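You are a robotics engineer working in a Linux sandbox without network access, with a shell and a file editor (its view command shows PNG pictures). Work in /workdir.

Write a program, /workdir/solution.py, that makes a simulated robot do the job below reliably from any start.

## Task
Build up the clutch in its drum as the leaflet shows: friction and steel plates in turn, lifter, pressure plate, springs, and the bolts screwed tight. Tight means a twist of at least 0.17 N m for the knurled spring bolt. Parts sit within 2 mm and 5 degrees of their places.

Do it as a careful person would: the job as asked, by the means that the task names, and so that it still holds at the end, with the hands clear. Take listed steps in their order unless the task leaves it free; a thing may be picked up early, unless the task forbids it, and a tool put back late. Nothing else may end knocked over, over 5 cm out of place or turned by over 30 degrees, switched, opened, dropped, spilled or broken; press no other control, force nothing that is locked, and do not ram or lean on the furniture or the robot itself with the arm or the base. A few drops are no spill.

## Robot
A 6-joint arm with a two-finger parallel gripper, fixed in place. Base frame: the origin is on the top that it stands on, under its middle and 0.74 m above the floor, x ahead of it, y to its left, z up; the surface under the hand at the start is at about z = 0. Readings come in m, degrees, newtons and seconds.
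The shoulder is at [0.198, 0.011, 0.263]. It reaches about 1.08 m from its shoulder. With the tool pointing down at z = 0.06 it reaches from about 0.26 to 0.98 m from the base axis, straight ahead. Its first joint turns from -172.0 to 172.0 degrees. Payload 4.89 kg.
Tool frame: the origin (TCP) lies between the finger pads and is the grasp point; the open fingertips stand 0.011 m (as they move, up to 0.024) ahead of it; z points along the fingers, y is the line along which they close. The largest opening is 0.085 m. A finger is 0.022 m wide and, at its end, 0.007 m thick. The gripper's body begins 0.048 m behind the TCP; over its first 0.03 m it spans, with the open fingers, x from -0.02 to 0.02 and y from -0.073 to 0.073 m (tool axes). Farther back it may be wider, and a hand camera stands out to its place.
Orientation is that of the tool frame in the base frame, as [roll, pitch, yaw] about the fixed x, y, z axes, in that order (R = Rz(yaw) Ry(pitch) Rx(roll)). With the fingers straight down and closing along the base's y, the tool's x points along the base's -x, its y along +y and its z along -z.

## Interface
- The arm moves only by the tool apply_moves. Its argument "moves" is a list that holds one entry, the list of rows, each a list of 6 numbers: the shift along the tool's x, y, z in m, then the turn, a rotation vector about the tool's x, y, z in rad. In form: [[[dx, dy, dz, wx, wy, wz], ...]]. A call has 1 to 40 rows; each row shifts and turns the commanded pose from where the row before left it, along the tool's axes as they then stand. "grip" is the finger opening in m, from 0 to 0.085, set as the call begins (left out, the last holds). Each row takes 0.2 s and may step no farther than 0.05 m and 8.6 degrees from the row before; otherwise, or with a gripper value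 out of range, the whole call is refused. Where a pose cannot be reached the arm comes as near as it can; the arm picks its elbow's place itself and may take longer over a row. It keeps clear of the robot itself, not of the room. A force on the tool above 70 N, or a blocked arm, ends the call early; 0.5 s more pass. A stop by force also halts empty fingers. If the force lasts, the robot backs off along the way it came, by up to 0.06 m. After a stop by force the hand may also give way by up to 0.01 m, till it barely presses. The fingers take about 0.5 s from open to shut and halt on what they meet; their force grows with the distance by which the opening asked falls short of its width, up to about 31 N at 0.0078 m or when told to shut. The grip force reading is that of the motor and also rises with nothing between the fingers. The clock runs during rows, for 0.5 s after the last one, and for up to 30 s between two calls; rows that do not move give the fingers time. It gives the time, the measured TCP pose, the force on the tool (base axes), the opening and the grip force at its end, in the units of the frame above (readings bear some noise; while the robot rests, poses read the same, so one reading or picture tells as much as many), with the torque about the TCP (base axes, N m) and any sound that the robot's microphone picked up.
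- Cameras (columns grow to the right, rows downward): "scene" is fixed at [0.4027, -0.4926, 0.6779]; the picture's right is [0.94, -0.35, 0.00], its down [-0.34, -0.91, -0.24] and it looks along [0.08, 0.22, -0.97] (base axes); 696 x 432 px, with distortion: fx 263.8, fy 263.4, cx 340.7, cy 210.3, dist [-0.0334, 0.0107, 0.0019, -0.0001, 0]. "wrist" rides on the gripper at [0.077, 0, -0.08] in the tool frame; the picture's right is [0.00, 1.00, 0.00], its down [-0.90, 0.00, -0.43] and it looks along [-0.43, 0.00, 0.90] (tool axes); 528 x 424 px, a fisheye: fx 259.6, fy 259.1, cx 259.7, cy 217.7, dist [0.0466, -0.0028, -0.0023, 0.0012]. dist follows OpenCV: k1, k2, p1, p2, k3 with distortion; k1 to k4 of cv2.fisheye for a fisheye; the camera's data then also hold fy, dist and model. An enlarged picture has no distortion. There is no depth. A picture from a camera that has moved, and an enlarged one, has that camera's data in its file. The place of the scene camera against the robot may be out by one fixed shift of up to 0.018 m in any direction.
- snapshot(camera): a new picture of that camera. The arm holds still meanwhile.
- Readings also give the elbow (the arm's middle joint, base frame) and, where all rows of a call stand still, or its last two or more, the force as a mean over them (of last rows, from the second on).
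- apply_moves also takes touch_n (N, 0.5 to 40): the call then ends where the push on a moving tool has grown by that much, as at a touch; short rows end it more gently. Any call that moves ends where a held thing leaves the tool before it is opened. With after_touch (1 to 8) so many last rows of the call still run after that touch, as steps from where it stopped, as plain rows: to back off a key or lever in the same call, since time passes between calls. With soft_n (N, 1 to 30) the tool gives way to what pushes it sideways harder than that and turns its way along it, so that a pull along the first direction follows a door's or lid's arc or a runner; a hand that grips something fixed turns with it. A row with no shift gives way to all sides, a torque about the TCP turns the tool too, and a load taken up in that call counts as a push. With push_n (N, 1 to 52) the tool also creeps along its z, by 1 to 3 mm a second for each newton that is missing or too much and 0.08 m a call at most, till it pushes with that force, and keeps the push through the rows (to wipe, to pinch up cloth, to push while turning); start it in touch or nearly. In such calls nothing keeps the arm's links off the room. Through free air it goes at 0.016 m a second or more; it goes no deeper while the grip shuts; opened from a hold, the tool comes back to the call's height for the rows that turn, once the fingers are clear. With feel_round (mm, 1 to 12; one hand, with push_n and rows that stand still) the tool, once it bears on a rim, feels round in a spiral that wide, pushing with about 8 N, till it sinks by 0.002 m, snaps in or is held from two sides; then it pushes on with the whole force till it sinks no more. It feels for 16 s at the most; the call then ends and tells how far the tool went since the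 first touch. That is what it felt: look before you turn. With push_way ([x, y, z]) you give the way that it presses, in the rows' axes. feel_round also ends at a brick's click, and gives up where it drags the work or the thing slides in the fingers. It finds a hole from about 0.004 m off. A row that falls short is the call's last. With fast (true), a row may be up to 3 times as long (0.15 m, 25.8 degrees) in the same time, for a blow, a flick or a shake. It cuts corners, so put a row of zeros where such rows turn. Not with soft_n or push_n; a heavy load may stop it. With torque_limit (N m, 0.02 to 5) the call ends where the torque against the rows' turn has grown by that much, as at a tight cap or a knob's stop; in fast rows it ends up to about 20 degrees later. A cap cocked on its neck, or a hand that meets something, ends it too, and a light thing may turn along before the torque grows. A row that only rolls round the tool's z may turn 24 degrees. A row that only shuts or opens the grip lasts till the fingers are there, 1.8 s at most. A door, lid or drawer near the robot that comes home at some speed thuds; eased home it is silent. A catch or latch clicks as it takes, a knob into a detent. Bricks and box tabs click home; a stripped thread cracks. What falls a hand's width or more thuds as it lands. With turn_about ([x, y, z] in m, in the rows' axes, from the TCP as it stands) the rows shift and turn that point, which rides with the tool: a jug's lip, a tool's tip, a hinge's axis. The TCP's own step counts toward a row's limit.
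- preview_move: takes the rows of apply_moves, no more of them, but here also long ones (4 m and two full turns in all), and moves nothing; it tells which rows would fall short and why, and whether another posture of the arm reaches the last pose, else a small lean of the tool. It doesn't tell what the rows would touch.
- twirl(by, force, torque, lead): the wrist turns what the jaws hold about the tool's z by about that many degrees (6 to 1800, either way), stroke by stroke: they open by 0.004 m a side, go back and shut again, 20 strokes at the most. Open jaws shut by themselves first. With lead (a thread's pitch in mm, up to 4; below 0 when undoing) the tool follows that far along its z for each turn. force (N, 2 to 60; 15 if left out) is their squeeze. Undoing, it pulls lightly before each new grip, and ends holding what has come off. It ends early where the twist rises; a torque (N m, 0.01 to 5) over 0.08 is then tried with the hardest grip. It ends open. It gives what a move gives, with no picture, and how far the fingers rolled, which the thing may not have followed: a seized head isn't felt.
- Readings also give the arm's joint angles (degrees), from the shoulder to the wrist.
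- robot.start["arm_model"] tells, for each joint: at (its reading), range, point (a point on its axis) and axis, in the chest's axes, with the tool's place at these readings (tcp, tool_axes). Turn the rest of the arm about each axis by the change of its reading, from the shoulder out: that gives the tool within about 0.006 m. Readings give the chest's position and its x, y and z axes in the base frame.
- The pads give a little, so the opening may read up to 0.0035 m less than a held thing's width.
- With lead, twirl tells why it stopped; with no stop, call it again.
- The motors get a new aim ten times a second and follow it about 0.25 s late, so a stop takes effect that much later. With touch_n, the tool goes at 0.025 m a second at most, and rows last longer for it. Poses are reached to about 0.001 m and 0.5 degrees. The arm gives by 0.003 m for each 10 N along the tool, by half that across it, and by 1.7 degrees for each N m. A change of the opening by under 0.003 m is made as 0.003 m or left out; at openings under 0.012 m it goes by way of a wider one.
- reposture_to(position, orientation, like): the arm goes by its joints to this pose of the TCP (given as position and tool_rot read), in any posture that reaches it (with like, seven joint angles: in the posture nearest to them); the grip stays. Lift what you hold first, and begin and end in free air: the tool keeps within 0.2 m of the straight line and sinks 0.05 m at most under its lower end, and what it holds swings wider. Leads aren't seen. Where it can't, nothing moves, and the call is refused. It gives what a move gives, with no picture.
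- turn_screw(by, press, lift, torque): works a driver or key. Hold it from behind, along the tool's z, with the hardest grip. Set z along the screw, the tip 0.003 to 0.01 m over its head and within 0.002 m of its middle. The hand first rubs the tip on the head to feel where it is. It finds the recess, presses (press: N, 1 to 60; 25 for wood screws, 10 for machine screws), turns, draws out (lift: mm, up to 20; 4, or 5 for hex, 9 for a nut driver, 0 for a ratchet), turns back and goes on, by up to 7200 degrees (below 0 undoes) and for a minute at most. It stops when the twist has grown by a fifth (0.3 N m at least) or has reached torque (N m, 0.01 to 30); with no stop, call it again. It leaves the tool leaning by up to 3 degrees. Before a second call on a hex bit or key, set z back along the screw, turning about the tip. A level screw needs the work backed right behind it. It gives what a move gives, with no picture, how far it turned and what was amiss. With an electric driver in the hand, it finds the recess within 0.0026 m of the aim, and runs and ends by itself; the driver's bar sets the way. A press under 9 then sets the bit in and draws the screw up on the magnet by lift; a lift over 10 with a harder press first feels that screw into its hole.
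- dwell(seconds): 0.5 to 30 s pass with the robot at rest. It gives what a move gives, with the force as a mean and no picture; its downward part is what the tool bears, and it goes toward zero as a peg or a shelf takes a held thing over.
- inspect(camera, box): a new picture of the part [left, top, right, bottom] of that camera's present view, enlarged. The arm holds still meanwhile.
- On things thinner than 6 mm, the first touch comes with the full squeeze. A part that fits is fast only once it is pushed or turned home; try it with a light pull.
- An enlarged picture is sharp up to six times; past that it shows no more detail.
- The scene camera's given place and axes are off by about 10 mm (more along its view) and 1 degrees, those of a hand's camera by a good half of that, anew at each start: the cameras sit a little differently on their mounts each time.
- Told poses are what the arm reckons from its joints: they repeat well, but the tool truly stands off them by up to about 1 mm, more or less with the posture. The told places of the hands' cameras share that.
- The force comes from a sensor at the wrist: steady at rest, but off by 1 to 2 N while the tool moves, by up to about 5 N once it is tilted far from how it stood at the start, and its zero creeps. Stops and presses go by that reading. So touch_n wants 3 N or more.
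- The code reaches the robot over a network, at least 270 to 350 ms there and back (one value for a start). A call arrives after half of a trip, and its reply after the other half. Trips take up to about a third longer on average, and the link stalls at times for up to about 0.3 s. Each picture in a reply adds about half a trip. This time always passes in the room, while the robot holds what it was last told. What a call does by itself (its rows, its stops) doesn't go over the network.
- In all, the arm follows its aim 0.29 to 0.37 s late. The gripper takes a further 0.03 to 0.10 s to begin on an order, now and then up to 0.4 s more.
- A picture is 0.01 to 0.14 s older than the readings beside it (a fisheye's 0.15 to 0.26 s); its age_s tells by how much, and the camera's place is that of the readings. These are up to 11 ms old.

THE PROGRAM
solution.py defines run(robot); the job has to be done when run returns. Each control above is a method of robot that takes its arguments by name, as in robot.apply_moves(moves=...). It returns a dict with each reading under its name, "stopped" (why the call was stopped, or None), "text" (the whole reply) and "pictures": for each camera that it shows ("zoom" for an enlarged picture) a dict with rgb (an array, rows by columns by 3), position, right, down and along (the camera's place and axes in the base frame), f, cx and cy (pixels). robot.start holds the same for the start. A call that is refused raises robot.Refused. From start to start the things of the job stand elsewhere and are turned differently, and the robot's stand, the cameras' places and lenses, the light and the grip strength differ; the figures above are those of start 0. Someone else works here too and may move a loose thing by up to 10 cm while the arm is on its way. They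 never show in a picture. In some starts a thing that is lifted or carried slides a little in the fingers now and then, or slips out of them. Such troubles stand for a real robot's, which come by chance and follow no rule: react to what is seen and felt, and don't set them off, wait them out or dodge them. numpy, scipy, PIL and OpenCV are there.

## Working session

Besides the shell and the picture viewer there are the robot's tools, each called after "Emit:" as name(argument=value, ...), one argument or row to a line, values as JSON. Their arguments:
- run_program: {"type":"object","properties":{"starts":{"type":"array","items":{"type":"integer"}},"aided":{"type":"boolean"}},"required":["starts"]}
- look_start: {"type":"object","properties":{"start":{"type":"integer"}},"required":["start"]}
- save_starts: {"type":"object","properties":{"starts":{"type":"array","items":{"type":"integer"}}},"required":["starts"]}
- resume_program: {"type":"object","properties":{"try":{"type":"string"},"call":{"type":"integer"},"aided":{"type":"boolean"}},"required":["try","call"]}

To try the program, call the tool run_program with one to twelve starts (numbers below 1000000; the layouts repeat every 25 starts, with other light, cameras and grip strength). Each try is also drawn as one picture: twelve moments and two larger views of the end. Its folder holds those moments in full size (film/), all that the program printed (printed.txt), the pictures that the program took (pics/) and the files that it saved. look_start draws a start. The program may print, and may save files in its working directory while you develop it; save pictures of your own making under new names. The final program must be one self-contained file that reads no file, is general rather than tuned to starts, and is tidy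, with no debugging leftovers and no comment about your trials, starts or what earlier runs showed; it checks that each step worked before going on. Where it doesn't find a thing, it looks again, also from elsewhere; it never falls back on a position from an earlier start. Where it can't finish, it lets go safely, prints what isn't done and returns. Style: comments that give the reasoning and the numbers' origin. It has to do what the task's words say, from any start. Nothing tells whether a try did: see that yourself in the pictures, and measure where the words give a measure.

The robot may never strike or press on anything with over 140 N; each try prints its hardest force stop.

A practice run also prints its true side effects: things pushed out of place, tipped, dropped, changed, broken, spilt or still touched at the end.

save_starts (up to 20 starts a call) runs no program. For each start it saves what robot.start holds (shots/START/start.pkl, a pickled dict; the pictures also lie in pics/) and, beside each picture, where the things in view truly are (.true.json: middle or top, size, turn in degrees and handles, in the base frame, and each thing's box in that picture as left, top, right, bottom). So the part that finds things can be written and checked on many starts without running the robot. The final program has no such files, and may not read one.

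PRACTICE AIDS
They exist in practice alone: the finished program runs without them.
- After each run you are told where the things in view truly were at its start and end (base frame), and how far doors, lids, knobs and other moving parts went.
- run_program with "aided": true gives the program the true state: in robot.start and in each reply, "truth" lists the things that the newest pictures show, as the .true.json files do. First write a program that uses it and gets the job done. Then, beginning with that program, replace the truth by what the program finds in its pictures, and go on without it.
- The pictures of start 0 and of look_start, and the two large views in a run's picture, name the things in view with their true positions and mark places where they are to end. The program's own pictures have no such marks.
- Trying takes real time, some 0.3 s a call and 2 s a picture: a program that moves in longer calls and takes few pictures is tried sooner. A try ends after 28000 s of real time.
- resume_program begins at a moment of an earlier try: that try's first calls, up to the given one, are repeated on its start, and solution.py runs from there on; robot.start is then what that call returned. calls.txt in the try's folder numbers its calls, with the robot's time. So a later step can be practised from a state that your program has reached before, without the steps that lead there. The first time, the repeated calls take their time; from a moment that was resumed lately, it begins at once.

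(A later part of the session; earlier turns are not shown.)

```bash
cd /workdir && cat src/80_job.py
```

```text
# ------------------------------------------------------------------------------------- the job

# A bolt's head stands this high once the thread is run down; the thread is M6, of 1 mm pitch.
BOLT_HOME = 82.1 * MM
# 0.17 N m is asked for; a reading may be off by 0.01 N m.
TIGHT = 0.18
# Spread fingers come forward by up to this much as they close.
SPREAD_RISE = 3.5 * MM
# The fingertips reach 3 mm below the middle of a bolt's head, which keeps them above the boss.
HEAD_GRIP = pinch(FINGERS_DOWN, 24, 3, 0)
# Open fingertips 3 mm over two teeth of a steel plate.
PRESS_GRIP = pinch(FINGERS_DOWN, 85, -4, 0, play=0)
# Where a part that has missed its way in is tried next: mm along the pads, where it may have slid,
# mm across them, and degrees.
PECKS = [(0, 0, 0), (0, 0, 4), (0, 0, -4), (1.5, 0, 0), (-1.5, 0, 0), (0, 1.4, 0), (0, -1.4, 0), (3, 0, 0), (-3, 0, 0),
         (1.8, 1.6, 0), (-1.8, -1.6, 0), (1.8, -1.6, 0), (-1.8, 1.6, 0), (4.5, 0, 0), (-4.5, 0, 0),
         (0, 2.8, 0), (0, -2.8, 0)]


class Seat:
    """Where a part belongs. At the height mouth it meets the rim of what it goes into, if it misses;
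    from the height drop down it is guided well enough to be let go. Heights are in mm over the bench."""

    def __init__(self, kind, foot, height, mouth, drop):
        self.kind, self.pose = kind, foot @ shift(z=height * MM)
        self.mouth, self.drop = foot[2, 3] + mouth * MM, foot[2, 3] + drop * MM
        self.part, self.tight = None, False
        self.tries = self.twists = 0


def leaflet_steps(drum):
    """The seats in the leaflet's order."""
    return ([Seat(FRICTION, drum, 42, 73.5, 66.5), Seat(STEEL, drum, 45, 73, 65), Seat(FRICTION, drum, 47.2, 73.5, 66.5),
             Seat(STEEL, drum, 50, 73, 65), Seat(FRICTION, drum, 52.5, 73.5, 66.5),
             Seat(LIFTER, drum, 53.8, 64.2, 59), Seat(PRESSURE, drum, 61, 80.4, 63)]
            + [Seat(SPRING, drum @ post, 61.5, 78.4, 71) for post in POSTS]
            + [Seat(BOLT, drum @ post, 88.5, 103.5, 88.5) for post in POSTS])


def at_height(pose, height):
    return shift(z=height - pose[2, 3]) @ pose


class Job:
    """held is the part in the fingers, grip the grip on it as last seen, and way_out the pose in
    free air to go back to while the fingers are down among things. reach is the one in use."""

    def __init__(self, robot):
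        self.robot = robot
        self.arm = Arm(robot)
        self.camera = Camera(self.arm)
        self.bench = Bench(self.arm, self.camera)
        self.held = self.grip = self.way_out = self.reach = None
        self.seats, self.strays, self.failed = [], [], []
        self.surveys, self.reviewed = 0, True

    def empty_seats(self):
        return [seat for seat in self.seats if seat.part not in self.bench.fitted]

    def work(self):
        """Always does the first thing that is not done yet, clearing up after each mishap."""
        for _ in range(25):
            try:
                while self.step():
                    pass
                return
            except (Trouble, self.robot.Refused) as trouble:
                print(f"Setback: {trouble}.")
                if isinstance(trouble, Slipped) and self.held:
                    self.lose(self.held)
                elif self.reach:
                    self.failed.append(self.reach)

    def step(self):
        """Does one more thing; tells whether there was one left that is worth a try."""
        if not self.seats:
            self.surveys += 1
            if self.surveys > 3:
                return False
            self.bench.survey()
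            self.seats = leaflet_steps(self.bench.drum)
        self.reach = None
        self.recover()
        for seat in self.empty_seats()[:1]:
            seat.tries += 1
            if seat.tries <= 10:
                self.fill(seat)
            return seat.tries <= 10
        # All three bolts are started before any is tightened.
        for seat in self.seats:
            if seat.kind is BOLT and not seat.tight and seat.twists < 3:
                seat.twists += 1
                self.tighten(seat)
                return True
        return False

    def lose(self, part):
        """Notes that a part has to be looked for again, beginning where it last was."""
        if part is self.held:
            part.pose, self.held = self.in_hand(), None
        for parts in (self.bench.loose, self.bench.fitted):
            parts[:] = [other for other in parts if other is not part]
        self.strays.append(part)

    def recover(self):
        """Gets back to an empty hand in free air, with every part accounted for."""
        self.back_out()
        if self.held:
            self.set_down()
        while self.strays or not self.reviewed:
            if self.strays:
                part = self.strays.pop()
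                height = min(part.centre[2], self.seat_for(part).drop if self.bench.in_drum(part) else 0.016)
                self.bench.find_again(part.kind, np.r_[part.centre[:2], height])
                # A part that stays unseen might lie in the drum, in the way of the next one.
                self.bench.search([] if self.strays else [part.kind])
            else:
                amiss = self.bench.review()
                self.reviewed = not amiss
                for part in amiss:
                    print(f"Setback: a {part.kind.name} is not in its place.")
                    self.lose(part)

    # ---- choosing what to do

    def seat_for(self, part):
        return next(seat for seat in self.empty_seats() if seat.kind is part.kind)

    def site(self, part, pose, grips, **role):
        return Site(self.arm, part.kind, pose, grips, self.bench.solids(part), self.failed, **role)

    def own_site(self, part, grips):
        return self.site(part, part.pose, grips, taking=True, seat=self.bench.in_drum(part))

    def seat_site(self, part):
        seat = self.seat_for(part)
        return self.site(part, at_height(seat.pose, seat.drop), part.kind.grips, seat=True)

    def plan(self, part):
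        return plan_move(self.own_site(part, part.kind.grips), self.seat_site(part))

    def fill(self, seat):
        """Fits the handiest part for this seat, or does what makes that possible."""
        bench, kind = self.bench, seat.kind
        # A part may be in its place after all; on the three posts, in any order.
        for empty, part in itertools.product(self.empty_seats() if kind in (SPRING, BOLT) else [seat], bench.loose):
            if part.kind is empty.kind and part.kind.agrees(part.pose, empty.pose):
                return self.note_fitted(part, empty)
        parts = [part for part in bench.loose if part.kind is kind]
        for part in parts:
            if kind is STEEL and beside(part.pose, seat.pose) < 4 * MM and part.centre[2] < seat.drop:
                self.coax(part, seat)
                return self.note_fitted(part, seat)
        # Whatever else has fallen into the drum comes out first; so does a bolt, which may hide its spring.
        if any(self.lay_aside(part) for part in bench.loose if bench.in_drum(part) and (part not in parts or kind is BOLT)):
            return None
        if not parts:
            # A spring that has slipped out of the fingers may have dropped into its cup.
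            part = Part(kind, seat.pose)
            return self.note_fitted(part, seat) if kind is SPRING and bench.sits(part, bench.look_in()) else bench.search([kind])
        free = [part for part in parts if not bench.blocker(part)]
        plans = [(move, part) for part in free for move in [self.plan(part)] if move]
        move, part = min(plans, key=lambda plan: plan[0].cost, default=(None, None))
        if move is None:
            # A part that lies badly is laid somewhere better; else whatever is in its way is.
            neighbours = [other for other in bench.loose for part in parts if other is bench.blocker(part)
                          or other.kind.small and 0 < beside(other.pose, part.pose) < kind.size + 0.04]
            if not any(self.lay_aside(part) for part in free + neighbours):
                for part in dict.fromkeys(parts + neighbours):
                    self.lose(part)
                raise Trouble(f"no way to take hold of a {kind.name}")
        elif not self.lay_aside(part, move.cost - 0.7):
            self.take(part, move)
            self.put(at_height(seat.pose, seat.drop), seat)

    def note_fitted(self, part, seat):
        """Counts the part as fitted, until the look that is now due says otherwise."""
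        if part in self.bench.loose:
            self.bench.loose.remove(part)
        self.bench.fitted.append(part)
        part.pose, seat.part, seat.tight, self.reviewed = seat.pose, part, False, False

    def lay_aside(self, part, limit=np.inf):
        """Lays the part where it can be taken well, if both moves together cost less than the limit."""
        kind = part.kind
        if limit < 2:
            return False
        here, seat = self.own_site(part, kind.all_grips), self.seat_site(part)
        for poses in itertools.islice(self.bench.parking(part), 4):
            options = []
            for pose in poses:
                onward = plan_move(self.site(part, pose, kind.grips, taking=True), seat)
                move = onward and plan_move(here, self.site(part, pose, kind.all_grips))
                if move:
                    options.append((move.cost + onward.cost, move, pose))
            cost, move, pose = min(options, key=lambda option: option[0], default=(np.inf, None, None))
            if cost < limit:
                self.take(part, move)
                self.put(pose)
                return True
        return False

    # ---- taking and putting

    def in_hand(self):
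        return self.arm.pose @ inverse(self.grip.pose)

    def go_to(self, reach, gap=None):
        """Travels to the start of the straight way in."""
        load = None if self.held is None else place_spheres(inverse(self.grip.pose)[None], self.held.kind.spheres)[0]
        self.reach = reach
        if not self.arm.travel(shift(*reach.way * RUN_IN) @ reach.tool, reach.side, self.bench.solids(), gap, load):
            raise Trouble("no free way for the arm")

    def go_in(self, reach, grip):
        """Feels its way in; tells whether it came near enough for a grip."""
        arm, near, end = self.arm, 9 * MM, SPREAD_RISE if grip.squeeze else 0
        self.way_out = arm.aim
        arm.settle(shift(*reach.way * RUN_IN) @ reach.tool, 0.7 * MM)
        met = arm.feel(reach.way * (near - RUN_IN), step=2.5 * MM)
        if not met:
            arm.settle(shift(*reach.way * near) @ reach.tool)
            met = arm.feel(reach.way * (end - near))
        return (arm.pose - reach.tool)[:3, 3] @ reach.way - end < (2.5 if met else 5) * MM

    def back_out(self):
        if self.way_out is not None:
            # 15 N is far more than any part weighs, so that much means a snag.
            if self.arm.feel((self.way_out - self.arm.aim)[:3, 3], 15, 4 * MM):
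                if self.held:
                    self.let_go()
                raise Trouble("the hand snagged on its way out")
            self.way_out = None

    def let_go(self):
        self.lose(self.held)
        self.arm.rest(4, self.grip.release)

    def take(self, part, move):
        arm, grip, name = self.arm, move.grip, part.kind.name
        self.go_to(move.pick, grip.entry)
        if not self.bench.confirm(part):
            self.lose(part)
            raise Trouble(f"a {name} is not where it was seen")
        self.reviewed &= not self.bench.in_drum(part)
        arrived, rise = self.go_in(move.pick, grip), 0
        if arrived and grip.squeeze:
            arm.rest(4, grip.width - 1.5 * MM)
            met = arm.feel((move.pick.tool - arm.pose)[2, 3] * UP, step=0.7 * MM)
            arrived = (arm.pose - move.pick.tool)[2, 3] < (1 if met else 1.8) * MM
            rise = fingertip(grip.width) - fingertip(OPEN)
        if not arrived:
            self.lose(part)
            arm.rest(4, grip.entry)
            raise Trouble(f"the fingers met something on the way to a {name}")
        if grip.berth < 0:
            # Fingertips that merely rest on a bare top ride up over a plate; 2.5 mm more is a push of 8 N.
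            arm.follow([shift(z=-2.5 * MM) @ arm.aim] * 4)
        # The fingers centre the part between them; along them it stays where it lay.
        miss = carry(inverse(move.pick.tool), arm.pose[:3, 3])
        self.held, self.grip = part, grip._replace(pose=grip.pose @ shift(miss[0], 0, miss[2] + rise))
        self.bench.loose.remove(part)
        arm.rest(4, grip.squeeze)
        # Spread fingers give at their joints, so their gap tells nothing.
        if not grip.squeeze and not -4 * MM < arm.gap - grip.width < 2.5 * MM:
            self.let_go()
            raise Trouble(f"the fingers did not get hold of a {name}")
        self.back_out()
        self.check_hold()

    def check_hold(self):
        """Looks at the part in the fingers. It is taken to sit as it was gripped, unless it fits the
        picture clearly better slid or turned. One picture tells how far off a small thing is only to
        2 mm, so each millimetre along the line of sight has to earn another half per cent of support."""
        kind = self.held.kind
        view = self.camera.shoot(self.in_hand()[:3, 3], kind.size + 0.015)
        hold = inverse(self.grip.pose)
        view.pose, view.hand, view.target = self.camera.mount, hand_blocks(np.eye(4), self.arm.gap), hold[:3, 3]
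        sight = turn(y=np.arctan2(*(hold[:3, 3] - view.eye)[::2]))
        firm = fit(kind.shape, hold, [view], 1.5 * MM, (0.3, 0.1, 0.1, 0.5, 0.5, 0.5), frame=sight)
        slides = itertools.product((0, 4, -4), [0], (0, 2.5, -2.5, 5, -5) if kind.small else [0])
        starts = ([shift(*sight[:3, :3] @ slide * MM) @ hold for slide in slides]
                  + [hold @ turn(z=spin * DEG) for spin in (-14, -7, 7, 14) if kind is PRESSURE])
        give = (4, 0.1, 0.15, 0.5, 4, 0.5) if kind.small else (4, 0.2, 2, 5, 5, 5)
        poses = np.array([firm] + [fit(kind.shape, start, [view], 3 * MM, give, frame=sight) for start in starts])
        shares = np.array([support(kind.shape, pose, [view], slack=0.6 * MM) for pose in poses])
        doubt = np.where(kind.small, 0.15 + 0.005 * abs((poses[1:] - hold)[:, :3, 3] @ sight[:3, 2]) / MM, 0.02)
        best = np.argmax(shares - np.r_[0, doubt])
        say('    hold', np.round(shares[[0, best]], 2), ((poses[best] - hold)[:3, 3] / MM).round(1), (rotvec(poses[best] @ inverse(hold)) / DEG).round(), truth_err(kind, self.arm.pose @ hold), truth_err(kind, self.arm.pose @ poses[best]), P(self.arm.pose @ poses[best])); LOG[-1].update(hold=hold, kind=kind.name)
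        if shares[best] < (0.3 if kind.small else 0.55):
            self.back_down()
            raise Trouble(f"the {kind.name} is not seen in the fingers")
        self.grip = self.grip._replace(pose=inverse(poses[best]))

    def back_down(self):
        """Lowers whatever may be in the fingers till it touches or nearly does, and lets go."""
        arm = self.arm
        self.way_out = arm.aim
        drops = np.arange(0, 0.4, 2 * MM)
        poses = np.array([shift(z=-drop) @ arm.pose for drop in drops])
        room = arm.room(poses, arm.kin.joints(poses, arm.side), self.grip.release, self.bench.solids())
        arm.feel(-UP * drops[max((room < 3 * MM).argmax() - 1, 0)], step=3 * MM)
        self.let_go()

    def reach_for(self, pose, seat=False):
        """How to bring the part to the pose, as it now sits in the fingers; None if that is not possible."""
        for more in np.arange(4) * MM:
            grip = self.grip._replace(berth=min(self.grip.berth, 0))
            reach = self.site(self.held, shift(z=more) @ pose, [grip], seat=seat).reach(0, self.arm.side)
            if reach:
                return reach
        return None

    def put(self, pose, seat=None):
        """Brings the held part to the pose and lets go."""
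        for arrived in (False, True):
            if arrived:
                self.check_hold()
            reach = self.reach_for(pose, bool(seat))
            if reach is None:
                raise Trouble(f"the {self.held.kind.name} has shifted too far in the fingers")
            self.go_to(reach)
        if seat:
            self.insert(reach, seat)
            self.note_fitted(self.held, seat)
            self.held = None
            self.arm.rest(4, self.grip.release)
        else:
            self.go_in(reach, self.grip)
            self.let_go()
        self.back_out()

    def set_down(self):
        self.held.pose = self.in_hand()
        for poses in itertools.islice(self.bench.parking(self.held), 3):
            options = [(reach.cost, pose) for pose in poses for reach in [self.reach_for(pose)] if reach]
            if options:
                return self.put(min(options, key=lambda option: option[0])[1])
        return self.back_down()

    def insert(self, reach, seat):
        """Lowers the part into its seat, as deep as the fingers have room. Where it lands on a rim
        instead, it is lifted a little and tried again close by."""
        arm = self.arm
        self.way_out, self.reviewed = arm.aim, False
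        upright = reach.tool @ inverse(self.grip.pose)
        drift = self.bench.drift(self.bench.shoot_drum(), seat.kind.shape.at(self.in_hand()))
        across = unit(reach.tool[:3, 1] * [1, 1, 0])
        # The part may have slid up in the fingers unseen, so the way goes on below the seat.
        heights = np.arange(upright[2, 3], seat.pose[2, 3] - 8 * MM, -0.5 * MM)
        tools = np.array([at_height(upright, height) @ self.grip.pose for height in heights])
        room = arm.room(tools, arm.kin.joints(tools, arm.side), self.grip.release, self.bench.solids())
        lowest = heights[np.cumprod(room[1:] > 1.5 * MM).sum()]
        above = seat.mouth + 5 * MM
        arm.line(at_height(upright, above) @ self.grip.pose, 5 * MM)
        for x, y, spin in (peck for peck in PECKS if not (seat.kind.small and peck[2])):
            aside = drift @ shift(*(x * np.cross(across, UP) + y * across) * MM)
            arm.settle(aside @ at_height(upright, above) @ turn(z=spin * DEG) @ self.grip.pose)
            # A part that rubs on its way in stops the move too; it goes on under a firmer push.
            for force in (4, 7, 7, 7):
                before = self.in_hand()[2, 3]
                met = arm.feel((lowest - before) * UP, force)
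                if not met or self.in_hand()[2, 3] < seat.drop + 1.5 * MM:
                    return
                if self.in_hand()[2, 3] > before - 0.7 * MM:
                    break
            above = self.in_hand()[2, 3] + 4 * MM
            if arm.feel(4 * MM * UP, 5) and seat.kind is BOLT:
                return  # It resists a pull, so its thread has caught.
        raise Trouble(f"the {seat.kind.name} does not go in")

    def approach(self, part, grip):
        """Brings the empty fingers straight down to a part in the drum."""
        reach = self.site(part, level(part.pose), [grip], seat=True).reach(0, self.arm.side)
        if reach is None:
            raise Trouble(f"the hand does not get at the {part.kind.name}")
        self.go_to(reach, grip.entry)
        self.reviewed = False
        return reach, self.go_in(reach, grip)

    def coax(self, plate, seat):
        """A steel plate that lies on top of the hub's splines leaves no room for a grip. Two
        fingertips press on it and steer it round till it drops."""
        arm = self.arm
        self.approach(plate, PRESS_GRIP)
        arm.feel(-6 * MM * UP)
        home = shift(*(seat.pose - plate.pose)[:2, 3]) @ arm.aim
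        amiss = wrap(yaw_of(plate.pose) - yaw_of(seat.pose), 45 * DEG)
        # The plate follows the fingertips only about half of the way.
        stops = [arm.aim] + [home @ turn(z=spin) for spin in (amiss, 3 * amiss + 5 * DEG, 3 * amiss - 10 * DEG, amiss)]
        arm.follow([arm.aim] * 5 + [pose for a, b in zip(stops, stops[1:]) for pose in straight(a, b, MM, 1.5 * DEG)],
                   push_n=8)

    # ---- the bolts

    def tighten(self, seat):
        """Runs a bolt down by its knurled head, from straight above, and tightens it."""
        arm, bolt = self.arm, seat.part
        reach, arrived = self.approach(bolt, HEAD_GRIP)
        if not arrived:
            raise Trouble("the fingers met something on the way to a bolt's head")
        roll, home = arm.q[5], self.bench.drum[2, 3] + BOLT_HOME
        # It takes six turns; the rest is for a thread that is slow to catch.
        for turns in (3, 2, 2, 1, 1):
            arm.note(self.robot.twirl(by=360 * turns, force=15, torque=TIGHT, lead=1))
            say('      twirl', arm.reply["fingers rolled"], arm.reply["strokes"], round((arm.q[5] - roll) / DEG), arm.reply["stopped"])
            stiff = arm.reply["stopped"]
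            bolt.pose = at_height(bolt.pose, max(bolt.centre[2] - arm.reply["fingers rolled"] / 360 * MM, home))
            arm.roll_to(roll, HEAD_GRIP.entry)
            arm.settle(at_height(reach.tool, (bolt.pose @ HEAD_GRIP.pose)[2, 3]), 0.8 * MM)
            if stiff and self.twist():
                bolt.pose, seat.tight = at_height(bolt.pose, home), True
                return
        raise Trouble("a bolt does not get tight")

    def twist(self):
        """Turns the bolt on with the hardest grip till the pads slip, as twirl stops at the first peak
        of the torque. Tells whether the bolt has twice stood the twist asked for with the hand at rest;
        it takes several readings, for the hand often eases off as it halts."""
        arm, borne = self.arm, []
        for strokes in ([240], [20] * 12):
            arm.roll_to(min(arm.q[5], arm.kin.limits[5, 1] - sum(strokes) * DEG))
            idle = arm.reply["ft_torque"][2]
            arm.rest(4, 0)
            for stroke in strokes:
                arm.follow([arm.aim @ turn(z=angle * DEG) for angle in (*range(18, stroke, 20), stroke)])
                borne.append(arm.reply["ft_torque"][2] - idle)
                tight = len(borne) > 3 and sorted(borne)[-2] >= TIGHT
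                if tight:
                    break
            say('      tw', np.round(borne, 2), arm.force, arm.reply['finger_force'])
            arm.rest(4, HEAD_GRIP.entry)
        return tight

    # ---- the end

    def stand_clear(self):
        """Ends with an empty hand, well above the bench."""
        for step in (self.back_out, self.back_out, lambda: self.held and self.set_down(),
                     lambda: self.held and self.back_down(), self.back_out):
            with suppress(Trouble, self.robot.Refused):
                step()
        with suppress(Trouble, self.robot.Refused):
            if self.seats:
                self.camera.go_see(self.bench.drum[:3, 3], 0.34, self.bench.solids())

    def undone(self):
        todo = ([f"fitting a {seat.kind.name}" for seat in self.empty_seats()]
                + ["tightening a bolt" for seat in self.seats if seat.kind is BOLT and not seat.tight])
        return todo if self.seats else ["all of the clutch"]


def run(robot):
    job = Job(robot)
    try:
        job.work()
    except Exception as error:  # Whatever went wrong, the hand still has to let go safely.
        print(f"Stopped: {error!r}.")
    job.stand_clear()
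    print(f"Not done: {', '.join(job.undone())}." if job.undone() else "The clutch is built up and its bolts are tight.")
```

```bash
cd /workdir && tail -5 solution.py && ls runs | tail -5
```

```text
        self.arm.line(shift(r * np.cos(a), r * np.sin(a)) @ self.arm.aim)
        self.arm.rest(4, self.grip.release)
        raise Slipped('injected')
    return _insert2(self, reach, seat)
Job.insert = insert
036_start29
037_start29
038_start29
039_start29
040_start29
```

Emit:
run_program(
  starts=[34,46,29,33,35,49,48,31],
  aided=true,
)

```text
start 34: the program ran to its end; ended at 3996 s after 1552 calls; force stops 0; side effects: none; picture: runs/041_start34/film.png
truly, at the start (base frame, m): friction plate middle [0.665, 0.488, 0.016], turned -129.0 degrees; steel plate middle [0.772, 0.621, 0.015], turned -118.0 degrees; friction plate middle [0.796, 0.383, 0.016], turned -107.0 degrees; steel plate middle [0.903, 0.516, 0.015], turned -96.0 degrees; friction plate middle [0.551, 0.015, 0.016], turned -91.0 degrees; clutch lifter middle [0.38, 0.002, 0.014], turned 118.0 degrees; pressure plate middle [0.355, -0.139, 0.016], turned -159.0 degrees; clutch spring middle [0.473, 0.281, 0.008], turned -152.0 degrees; clutch spring middle [0.312, 0.203, 0.008], turned 111.0 degrees; clutch spring middle [0.238, 0.174, 0.008], turned -135.0 degrees; knurled spring bolt middle [0.403, 0.286, 0.012], turned 63.0 degrees; knurled spring bolt middle [0.345, 0.257, 0.012], turned 140.0 degrees; knurled spring bolt middle [0.499, 0.321, 0.012], turned -40.0 degrees
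truly, at the end (base frame, m): friction plate middle [0.608, 0.24, 0.047], turned 135.0 degrees; steel plate middle [0.608, 0.241, 0.05], turned 45.0 degrees; friction plate middle [0.608, 0.241, 0.053], turned 135.0 degrees; steel plate middle [0.608, 0.24, 0.045], turned 45.0 degrees; friction plate middle [0.608, 0.241, 0.042], turned 180.0 degrees; clutch lifter middle [0.608, 0.241, 0.055], turned 147.0 degrees; pressure plate middle [0.54, 0.274, 0.066], turned -132.0 degrees; clutch spring middle [0.473, 0.281, 0.008], turned -152.0 degrees; clutch spring middle [0.312, 0.203, 0.008], turned 111.0 degrees; clutch spring middle [0.238, 0.174, 0.008], turned -135.0 degrees; knurled spring bolt middle [0.403, 0.286, 0.012], turned 63.0 degrees; knurled spring bolt middle [0.345, 0.257, 0.012], turned 140.0 degrees; knurled spring bolt middle [0.499, 0.321, 0.012], turned -40.0 degrees; small parts stand middle [0.385, 0.103, 0.015], turned -135.0 degrees; ribbed drip mat middle [0.551, 0.015, 0.007], turned -135.0 degrees; ribbed drip mat middle [0.784, 0.502, 0.007], turned -129.0 degrees
Setback: a lifter is not where it was seen.
Setback: injected.
Not done: fitting a pressure plate, fitting a spring, fitting a spring, fitting a spring, fitting a bolt, fitting a bolt, fitting a bolt, tightening a bolt, tightening a bolt, tightening a bolt.
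calls 1552 pics 691 t 3996.2 cpu 403 missing ['pressure plate'] fixtures 3 MB 194

start 46: the program ran to its end; ended at 3770 s after 1375 calls; force stops 0; side effects: none; picture: runs/041_start46/film.png
truly, at the start (base frame, m): friction plate middle [0.239, 0.24, 0.016], turned -1.0 degrees; steel plate middle [0.069, 0.244, 0.015], turned 10.0 degrees; friction plate middle [0.243, 0.408, 0.016], turned 21.0 degrees; steel plate middle [0.073, 0.412, 0.015], turned 32.0 degrees; friction plate middle [0.656, 0.429, 0.016], turned 43.0 degrees; clutch lifter middle [0.361, 0.418, 0.014], turned 60.0 degrees; pressure plate middle [0.864, 0.385, 0.016], turned 150.0 degrees; clutch spring middle [0.357, 0.139, 0.008], turned 3.0 degrees; clutch spring middle [0.455, 0.163, 0.008], turned 33.0 degrees; clutch spring middle [0.815, 0.245, 0.016], turned -36.0 degrees; knurled spring bolt middle [0.903, 0.22, 0.012], turned -142.0 degrees; knurled spring bolt middle [0.552, 0.022, 0.012], turned -150.0 degrees; knurled spring bolt middle [0.533, 0.16, 0.012], turned 92.0 degrees; leaflet middle [0.45, 0.624, 0.133], turned 0.0 degrees; ribbed drip mat middle [0.156, 0.326, 0.007], turned -1.0 degrees
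truly, at the end (base frame, m): friction plate middle [0.45, 0.31, 0.053], turned -45.0 degrees; steel plate middle [0.45, 0.31, 0.05], turned 0.0 degrees; friction plate middle [0.45, 0.31, 0.047], turned 90.0 degrees; steel plate middle [0.45, 0.31, 0.045], turned 45.0 degrees; friction plate middle [0.45, 0.31, 0.042], turned 45.0 degrees; clutch lifter middle [0.45, 0.31, 0.055], turned 11.0 degrees; pressure plate middle [0.478, 0.224, 0.058], turned 147.0 degrees; clutch spring middle [0.357, 0.139, 0.008], turned 3.0 degrees; clutch spring middle [0.455, 0.163, 0.008], turned 33.0 degrees; clutch spring middle [0.815, 0.245, 0.016], turned -36.0 degrees; knurled spring bolt middle [0.903, 0.22, 0.012], turned -142.0 degrees; knurled spring bolt middle [0.552, 0.022, 0.012], turned -150.0 degrees; knurled spring bolt middle [0.533, 0.16, 0.012], turned 92.0 degrees; ribbed drip mat middle [0.656, 0.429, 0.007], turned -1.0 degrees; leaflet middle [0.45, 0.624, 0.133], turned 0.0 degrees; small parts stand middle [0.714, 0.222, 0.015], turned 5.0 degrees
Setback: the part left the fingers.
Setback: injected.
Not done: fitting a pressure plate, fitting a spring, fitting a spring, fitting a spring, fitting a bolt, fitting a bolt, fitting a bolt, tightening a bolt, tightening a bolt, tightening a bolt.
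calls 1375 pics 622 t 3770.0 cpu 346 missing ['pressure plate'] fixtures 3 MB 198

start 29: the program ran to its end; ended at 1028 s after 427 calls; force stops 0; side effects: none; picture: runs/041_start29/film.png
truly, at the start (base frame, m): friction plate middle [0.348, -0.037, 0.016], turned -46.0 degrees; steel plate middle [0.229, 0.085, 0.015], turned -35.0 degrees; friction plate middle [0.468, 0.081, 0.016], turned -24.0 degrees; steel plate middle [0.35, 0.202, 0.015], turned -13.0 degrees; friction plate middle [0.805, -0.198, 0.016], turned 7.0 degrees; clutch lifter middle [0.771, -0.199, 0.02], turned 25.0 degrees; pressure plate middle [0.956, -0.307, 0.016], turned -51.0 degrees; clutch spring middle [0.66, -0.32, 0.016], turned 91.0 degrees; clutch spring middle [0.586, -0.274, 0.008], turned 63.0 degrees; clutch spring middle [0.683, -0.525, 0.008], turned 75.0 degrees; knurled spring bolt middle [0.397, -0.196, 0.012], turned -137.0 degrees; knurled spring bolt middle [0.874, -0.453, 0.012], turned -26.0 degrees; knurled spring bolt middle [0.514, -0.282, 0.012], turned 101.0 degrees; small parts stand middle [0.711, -0.357, 0.015], turned -45.0 degrees
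truly, at the end (base frame, m): friction plate middle [0.573, -0.134, 0.047], turned -135.0 degrees; steel plate middle [0.573, -0.135, 0.045], turned 135.0 degrees; friction plate middle [0.573, -0.134, 0.053], turned 135.0 degrees; steel plate middle [0.573, -0.134, 0.05], turned 90.0 degrees; friction plate middle [0.573, -0.134, 0.042], turned 0.0 degrees; clutch lifter middle [0.771, -0.199, 0.02], turned 25.0 degrees; pressure plate middle [0.956, -0.307, 0.016], turned -51.0 degrees; clutch spring middle [0.66, -0.32, 0.016], turned 91.0 degrees; clutch spring middle [0.586, -0.274, 0.008], turned 63.0 degrees; clutch spring middle [0.683, -0.525, 0.008], turned 75.0 degrees; knurled spring bolt middle [0.397, -0.196, 0.012], turned -137.0 degrees; knurled spring bolt middle [0.874, -0.453, 0.012], turned -26.0 degrees; knurled spring bolt middle [0.514, -0.282, 0.012], turned 101.0 degrees; leaflet middle [0.795, 0.087, 0.133], turned -45.0 degrees; ribbed drip mat middle [0.805, -0.198, 0.007], turned -37.0 degrees; ribbed drip mat middle [0.349, 0.083, 0.007], turned -46.0 degrees
Setback: the part left the fingers.
Stopped: Exception('enough').
Not done: fitting a lifter, fitting a pressure plate, fitting a spring, fitting a spring, fitting a spring, fitting a bolt, fitting a bolt, fitting a bolt, tightening a bolt, tightening a bolt, tightening a bolt.
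calls 427 pics 113 t 1027.8 cpu 122 missing [] fixtures 3 MB 205

start 33: the program ran to its end; ended at 818 s after 350 calls; force stops 0; side effects: none; picture: runs/041_start33/film.png
truly, at the start (base frame, m): friction plate middle [0.155, 0.547, 0.016], turned -86.0 degrees; steel plate middle [0.143, 0.717, 0.015], turned -75.0 degrees; friction plate middle [0.323, 0.559, 0.016], turned -64.0 degrees; steel plate middle [0.311, 0.729, 0.015], turned -53.0 degrees; friction plate middle [0.429, 0.149, 0.016], turned -42.0 degrees; clutch lifter middle [0.327, 0.173, 0.01], turned 97.0 degrees; pressure plate middle [0.314, -0.165, 0.016], turned 111.0 degrees; clutch spring middle [0.038, 0.259, 0.008], turned -30.0 degrees; clutch spring middle [0.376, 0.291, 0.018], turned -21.0 degrees; clutch spring middle [0.436, 0.327, 0.008], turned 126.0 degrees; knurled spring bolt middle [0.237, 0.296, 0.022], turned 53.0 degrees; knurled spring bolt middle [0.399, -0.036, 0.012], turned 8.0 degrees; knurled spring bolt middle [0.19, 0.381, 0.012], turned 163.0 degrees; leaflet middle [0.624, 0.35, 0.133], turned -90.0 degrees; ribbed drip mat middle [0.429, 0.149, 0.007], turned -86.0 degrees; ribbed drip mat middle [0.233, 0.638, 0.007], turned -86.0 degrees
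truly, at the end (base frame, m): friction plate middle [0.31, 0.35, 0.047], turned -90.0 degrees; steel plate middle [0.31, 0.35, 0.045], turned -91.0 degrees; friction plate middle [0.31, 0.35, 0.053], turned 0.0 degrees; steel plate middle [0.31, 0.35, 0.05], turned -45.0 degrees; friction plate middle [0.31, 0.35, 0.042], turned -45.0 degrees; clutch lifter middle [0.327, 0.173, 0.01], turned 97.0 degrees; pressure plate middle [0.314, -0.165, 0.016], turned 111.0 degrees; clutch spring middle [0.038, 0.259, 0.008], turned -30.0 degrees; clutch spring middle [0.376, 0.291, 0.018], turned -21.0 degrees; clutch spring middle [0.436, 0.327, 0.008], turned 126.0 degrees; knurled spring bolt middle [0.237, 0.296, 0.022], turned 53.0 degrees; knurled spring bolt middle [0.399, -0.036, 0.012], turned 8.0 degrees; knurled spring bolt middle [0.19, 0.381, 0.012], turned 163.0 degrees; leaflet middle [0.624, 0.35, 0.133], turned -90.0 degrees; ribbed drip mat middle [0.429, 0.149, 0.007], turned -86.0 degrees; small parts stand middle [0.259, 0.073, 0.015], turned -87.0 degrees
Setback: the steel plate has shifted too far in the fingers.
Stopped: Exception('enough').
Not done: fitting a lifter, fitting a pressure plate, fitting a spring, fitting a spring, fitting a spring, fitting a bolt, fitting a bolt, fitting a bolt, tightening a bolt, tightening a bolt, tightening a bolt.
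calls 350 pics 98 t 817.9 cpu 106 missing [] fixtures 3 MB 209

start 35: the program ran to its end; ended at 400 s after 137 calls; force stops 0; side effects: none; picture: runs/041_start35/film.png
truly, at the start (base frame, m): friction plate middle [0.254, -0.229, 0.016], turned -85.0 degrees; steel plate middle [0.238, -0.06, 0.015], turned -74.0 degrees; friction plate middle [0.421, -0.213, 0.016], turned -63.0 degrees; steel plate middle [0.405, -0.044, 0.015], turned -52.0 degrees; friction plate middle [0.429, -0.65, 0.016], turned -46.0 degrees; clutch lifter middle [0.487, -0.653, 0.031], turned -174.0 degrees; pressure plate middle [0.537, -0.87, 0.016], turned -38.0 degrees; clutch spring middle [0.178, -0.737, 0.008], turned 38.0 degrees; clutch spring middle [0.169, -0.506, 0.008], turned -41.0 degrees; clutch spring middle [0.322, -0.715, 0.008], turned 168.0 degrees; knurled spring bolt middle [0.122, -0.661, 0.012], turned -30.0 degrees; knurled spring bolt middle [0.192, -0.855, 0.012], turned -85.0 degrees; knurled spring bolt middle [0.266, -0.761, 0.02], turned 145.0 degrees; small parts stand middle [0.249, -0.685, 0.015], turned -88.0 degrees; ribbed drip mat middle [0.429, -0.65, 0.007], turned -90.0 degrees
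truly, at the end (base frame, m): friction plate middle [0.254, -0.229, 0.016], turned -85.0 degrees; steel plate middle [0.238, -0.06, 0.015], turned -74.0 degrees; friction plate middle [0.421, -0.213, 0.016], turned -63.0 degrees; steel plate middle [0.072, -0.428, 0.001], turned -51.0 degrees; friction plate middle [0.429, -0.65, 0.016], turned -46.0 degrees; clutch lifter middle [0.487, -0.653, 0.031], turned -174.0 degrees; pressure plate middle [0.537, -0.87, 0.016], turned -38.0 degrees; clutch spring middle [0.178, -0.737, 0.008], turned 38.0 degrees; clutch spring middle [0.169, -0.506, 0.008], turned -41.0 degrees; clutch spring middle [0.322, -0.715, 0.008], turned 168.0 degrees; knurled spring bolt middle [0.122, -0.661, 0.012], turned -30.0 degrees; knurled spring bolt middle [0.192, -0.855, 0.012], turned -85.0 degrees; knurled spring bolt middle [0.266, -0.761, 0.02], turned 145.0 degrees; leaflet middle [0.624, -0.45, 0.133], turned -90.0 degrees; ribbed drip mat middle [0.329, -0.136, 0.007], turned -85.0 degrees; ribbed drip mat middle [0.429, -0.65, 0.007], turned -90.0 degrees
Stopped: StopIteration().
Not done: fitting a friction plate, fitting a steel plate, fitting a friction plate, fitting a steel plate, fitting a friction plate, fitting a lifter, fitting a pressure plate, fitting a spring, fitting a spring, fitting a spring, fitting a bolt, fitting a bolt, fitting a bolt, tightening a bolt, tightening a bolt, tightening a bolt.
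calls 137 pics 60 t 399.5 cpu 100 missing [] fixtures 3 MB 205

start 49: the program ran to its end; ended at 3110 s after 1188 calls; force stops 0; side effects: none; picture: runs/041_start49/film.png
truly, at the start (base frame, m): friction plate middle [0.124, 0.714, 0.016], turned -85.0 degrees; steel plate middle [0.109, 0.883, 0.015], turned -74.0 degrees; friction plate middle [0.291, 0.729, 0.016], turned -63.0 degrees; steel plate middle [0.276, 0.898, 0.015], turned -52.0 degrees; friction plate middle [0.374, 0.244, 0.016], turned -45.0 degrees; clutch lifter middle [0.127, 0.448, 0.014], turned -128.0 degrees; pressure plate middle [0.359, 0.025, 0.016], turned -24.0 degrees; clutch spring middle [0.398, 0.461, 0.008], turned -22.0 degrees; clutch spring middle [0.078, 0.206, 0.008], turned 13.0 degrees; clutch spring middle [0.173, 0.394, 0.008], turned -160.0 degrees; knurled spring bolt middle [0.03, 0.533, 0.012], turned 91.0 degrees; knurled spring bolt middle [0.094, 0.259, 0.012], turned -106.0 degrees; knurled spring bolt middle [0.245, 0.391, 0.009], turned 87.0 degrees
truly, at the end (base frame, m): friction plate middle [0.26, 0.5, 0.042], turned -90.0 degrees; steel plate middle [0.26, 0.5, 0.045], turned -90.0 degrees; friction plate middle [0.26, 0.5, 0.047], turned 135.0 degrees; steel plate middle [0.26, 0.5, 0.05], turned -90.0 degrees; friction plate middle [0.259, 0.5, 0.053], turned -45.0 degrees; clutch lifter middle [0.26, 0.5, 0.055], turned 135.0 degrees; pressure plate middle [0.181, 0.509, 0.054], turned 113.0 degrees; clutch spring middle [0.398, 0.461, 0.008], turned -22.0 degrees; clutch spring middle [0.078, 0.206, 0.008], turned 13.0 degrees; clutch spring middle [0.173, 0.394, 0.008], turned -160.0 degrees; knurled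 spring bolt middle [0.03, 0.533, 0.012], turned 91.0 degrees; knurled spring bolt middle [0.094, 0.259, 0.012], turned -106.0 degrees; knurled spring bolt middle [0.245, 0.391, 0.009], turned 87.0 degrees; leaflet middle [0.539, 0.598, 0.133], turned -91.0 degrees; ribbed drip mat middle [0.2, 0.806, 0.007], turned -85.0 degrees; ribbed drip mat middle [0.374, 0.244, 0.007], turned -89.0 degrees
Setback: injected.
Setback: injected.
Not done: fitting a pressure plate, fitting a spring, fitting a spring, fitting a spring, fitting a bolt, fitting a bolt, fitting a bolt, tightening a bolt, tightening a bolt, tightening a bolt.
calls 1188 pics 525 t 3109.9 cpu 312 missing ['pressure plate'] fixtures 3 MB 194

start 48: the program ran to its end; ended at 4206 s after 1584 calls; force stops 0; side effects: none; picture: runs/041_start48/film.png
truly, at the start (base frame, m): friction plate middle [0.788, -0.209, 0.016], turned 168.0 degrees; steel plate middle [0.955, -0.243, 0.015], turned 179.0 degrees; friction plate middle [0.754, -0.373, 0.016], turned -170.0 degrees; steel plate middle [0.921, -0.408, 0.015], turned -159.0 degrees; friction plate middle [0.35, -0.429, 0.016], turned -136.0 degrees; clutch lifter middle [0.35, -0.514, 0.01], turned 21.0 degrees; pressure plate middle [0.109, -0.424, 0.016], turned 159.0 degrees; clutch spring middle [0.52, -0.151, 0.008], turned -123.0 degrees; clutch spring middle [0.383, -0.289, 0.016], turned -16.0 degrees; clutch spring middle [0.365, -0.164, 0.008], turned -79.0 degrees; knurled spring bolt middle [0.178, -0.154, 0.012], turned 165.0 degrees; knurled spring bolt middle [0.295, -0.035, 0.012], turned 32.0 degrees; knurled spring bolt middle [0.495, -0.233, 0.022], turned 106.0 degrees; ribbed drip mat middle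 [0.35, -0.429, 0.007], turned -180.0 degrees; leaflet middle [0.55, -0.624, 0.133], turned -180.0 degrees; small parts stand middle [0.307, -0.266, 0.015], turned -180.0 degrees
truly, at the end (base frame, m): friction plate middle [0.55, -0.31, 0.053], turned 0.0 degrees; friction plate middle [0.55, -0.309, 0.042], turned 45.0 degrees; steel plate middle [0.55, -0.31, 0.05], turned 0.0 degrees; friction plate middle [0.55, -0.31, 0.047], turned 135.0 degrees; clutch lifter middle [0.55, -0.31, 0.055], turned -123.0 degrees; pressure plate middle [0.617, -0.268, 0.06], turned 9.0 degrees; clutch spring middle [0.52, -0.151, 0.008], turned -123.0 degrees; clutch spring middle [0.383, -0.289, 0.016], turned -16.0 degrees; clutch spring middle [0.365, -0.164, 0.008], turned -79.0 degrees; knurled spring bolt middle [0.178, -0.154, 0.012], turned 165.0 degrees; knurled spring bolt middle [0.295, -0.035, 0.012], turned 32.0 degrees; knurled spring bolt middle [0.495, -0.233, 0.022], turned 106.0 degrees; small parts stand middle [0.307, -0.266, 0.015], turned -180.0 degrees; ribbed drip mat middle [0.35, -0.429, 0.007], turned 180.0 degrees
Setback: injected.
Setback: a pressure plate is not where it was seen.
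Setback: injected.
Traceback (most recent call last):
  File "solution.py", line 2382, in run
    try: _run(Spy(robot))
         ~~~~^^^^^^^^^^^^
  File "solution.py", line 2289, in run
    job.work()
    ~~~~~~~~^^
  File "solution.py", line 1897, in work
    while self.step():
          ~~~~~~~~~^^
  File "solution.py", line 1920, in step
    self.fill(seat)
    ~~~~~~~~~^^^^^^
  File "solution.py", line 2410, in fill
    return _fill(self, seat)
  File "solution.py", line 1993, in fill
    return self.note_fitted(part, seat) if kind is SPRING and bench.sits(part, bench.look_in()) else bench.search([kind])
                                                                                                     ~~~~~~~~~~~~^^^^^^^^
  File "solution.py", line 2332, in g
    try: r = f(self, *a, **k)
             ~^^^^^^^^^^^^^^^
  File "solution.py", line 1827, in search
    views = list(self.sweep(self.cells(), wish, 0.3))
  File "solution.py", line 1663, in sweep
    if self.camera.go_see(target, distance, self.solids(), wish):
       ~~~~~~~~~~~~~~~~~~^^^^^^^^^^^^^^^^^^^^^^^^^^^^^^^^^^^^^^^
  File "solution.py", line 836, in go_see
    if any(arm.travel(poses[i], sides[i], solids, gap) for i in free[:3]):
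       ~~~^^^^^^^^^^^^^^^^^^^^^^^^^^^^^^^^^^^^^^^^^^^^^^^^^^^^^^^^^^^^^^^
  File "solution.py", line 836, in <genexpr>
    if any(arm.travel(poses[i], sides[i], solids, gap) for i in free[:3]):
           ~~~~~~~~~~^^^^^^^^^^^^^^^^^^^^^^^^^^^^^^^^^
  File "solution.py", line 579, in travel
    self._take(route, goal, grip)
    ~~~~~~~~~~^^^^^^^^^^^^^^^^^^^
  File "solution.py", line 545, in _take
    self.glide([route[i] @ blend(start, end, i / (len(route) - 1)) for i in range(1, len(route))], grip)
    ~~~~~~~~~~^^^^^^^^^^^^^^^^^^^^^^^^^^^^^^^^^^^^^^^^^^^^^^^^^^^^^^^^^^^^^^^^^^^^^^^^^^^^^^^^^^^^^^^^^^
  File "solution.py", line 447, in glide
    stopped = self.follow(poses + poses[-1:] * 2, grip)
  File "solution.py", line 433, in follow
    self.note(self.robot.apply_moves(moves=[rows], **options))
              ~~~~~~~~~~~~~~~~~~~~~~^^^^^^^^^^^^^^^^^^^^^^^^^
  File "solution.py", line 2345, in call
    if LAST.get('t', 0) > LAST.get('cap', 4200): raise SystemExit('time cap')
                                                 ^^^^^^^^^^^^^^^^^^^^^^^^^^^^
SystemExit: time cap
calls 1584 pics 695 t 4205.6 cpu 653 missing ['pressure plate'] fixtures 3 MB 198

start 31: the program ran to its end; ended at 1336 s after 445 calls; force stops 0; side effects: none; picture: runs/041_start31/film.png
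truly, at the start (base frame, m): friction plate middle [0.34, 0.008, 0.016], turned -43.0 degrees; steel plate middle [0.216, 0.125, 0.015], turned -32.0 degrees; friction plate middle [0.455, 0.13, 0.016], turned -21.0 degrees; steel plate middle [0.331, 0.247, 0.015], turned -10.0 degrees; friction plate middle [0.755, -0.15, 0.016], turned -2.0 degrees; clutch lifter middle [0.549, -0.281, 0.014], turned 9.0 degrees; pressure plate middle [0.865, -0.327, 0.016], turned -48.0 degrees; clutch spring middle [0.477, -0.282, 0.008], turned 35.0 degrees; clutch spring middle [0.526, -0.376, 0.008], turned 49.0 degrees; clutch spring middle [0.554, -0.22, 0.013], turned -128.0 degrees; knurled spring bolt middle [0.441, -0.151, 0.009], turned -162.0 degrees; knurled spring bolt middle [0.605, -0.205, 0.012], turned 139.0 degrees; knurled spring bolt middle [0.672, -0.327, 0.02], turned -131.0 degrees; ribbed drip mat middle [0.755, -0.15, 0.007], turned -46.0 degrees; leaflet middle [0.759, 0.123, 0.133], turned -45.0 degrees; small parts stand middle [0.675, -0.321, 0.015], turned -45.0 degrees
truly, at the end (base frame, m): friction plate middle [0.538, -0.099, 0.053], turned 45.0 degrees; steel plate middle [0.538, -0.099, 0.05], turned 135.0 degrees; friction plate middle [0.538, -0.099, 0.047], turned 0.0 degrees; steel plate middle [0.537, -0.099, 0.045], turned 0.0 degrees; friction plate middle [0.537, -0.099, 0.042], turned 0.0 degrees; clutch lifter middle [0.517, -0.074, 0.05], turned -6.0 degrees; pressure plate middle [0.865, -0.327, 0.016], turned -48.0 degrees; clutch spring middle [0.477, -0.282, 0.008], turned 35.0 degrees; clutch spring middle [0.526, -0.376, 0.008], turned 49.0 degrees; clutch spring middle [0.554, -0.22, 0.013], turned -128.0 degrees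; knurled spring bolt middle [0.441, -0.151, 0.009], turned -162.0 degrees; knurled spring bolt middle [0.605, -0.205, 0.012], turned 139.0 degrees; knurled spring bolt middle [0.672, -0.327, 0.02], turned -131.0 degrees; leaflet middle [0.759, 0.123, 0.133], turned -45.0 degrees; ribbed drip mat middle [0.755, -0.15, 0.007], turned -46.0 degrees; ribbed drip mat middle [0.336, 0.128, 0.007], turned -43.0 degrees
Setback: injected.
Setback: no way to take hold of a lifter.
Setback: the part left the fingers.
Setback: no way to take hold of a lifter.
Setback: no way to take hold of a lifter.
Setback: no way to take hold of a lifter.
Setback: no way to take hold of a lifter.
Setback: no way to take hold of a lifter.
Setback: no way to take hold of a lifter.
Setback: no way to take hold of a lifter.
Not done: fitting a lifter, fitting a pressure plate, fitting a spring, fitting a spring, fitting a spring, fitting a bolt, fitting a bolt, fitting a bolt, tightening a bolt, tightening a bolt, tightening a bolt.
calls 445 pics 158 t 1335.5 cpu 422 missing [] fixtures 3 MB 193
```

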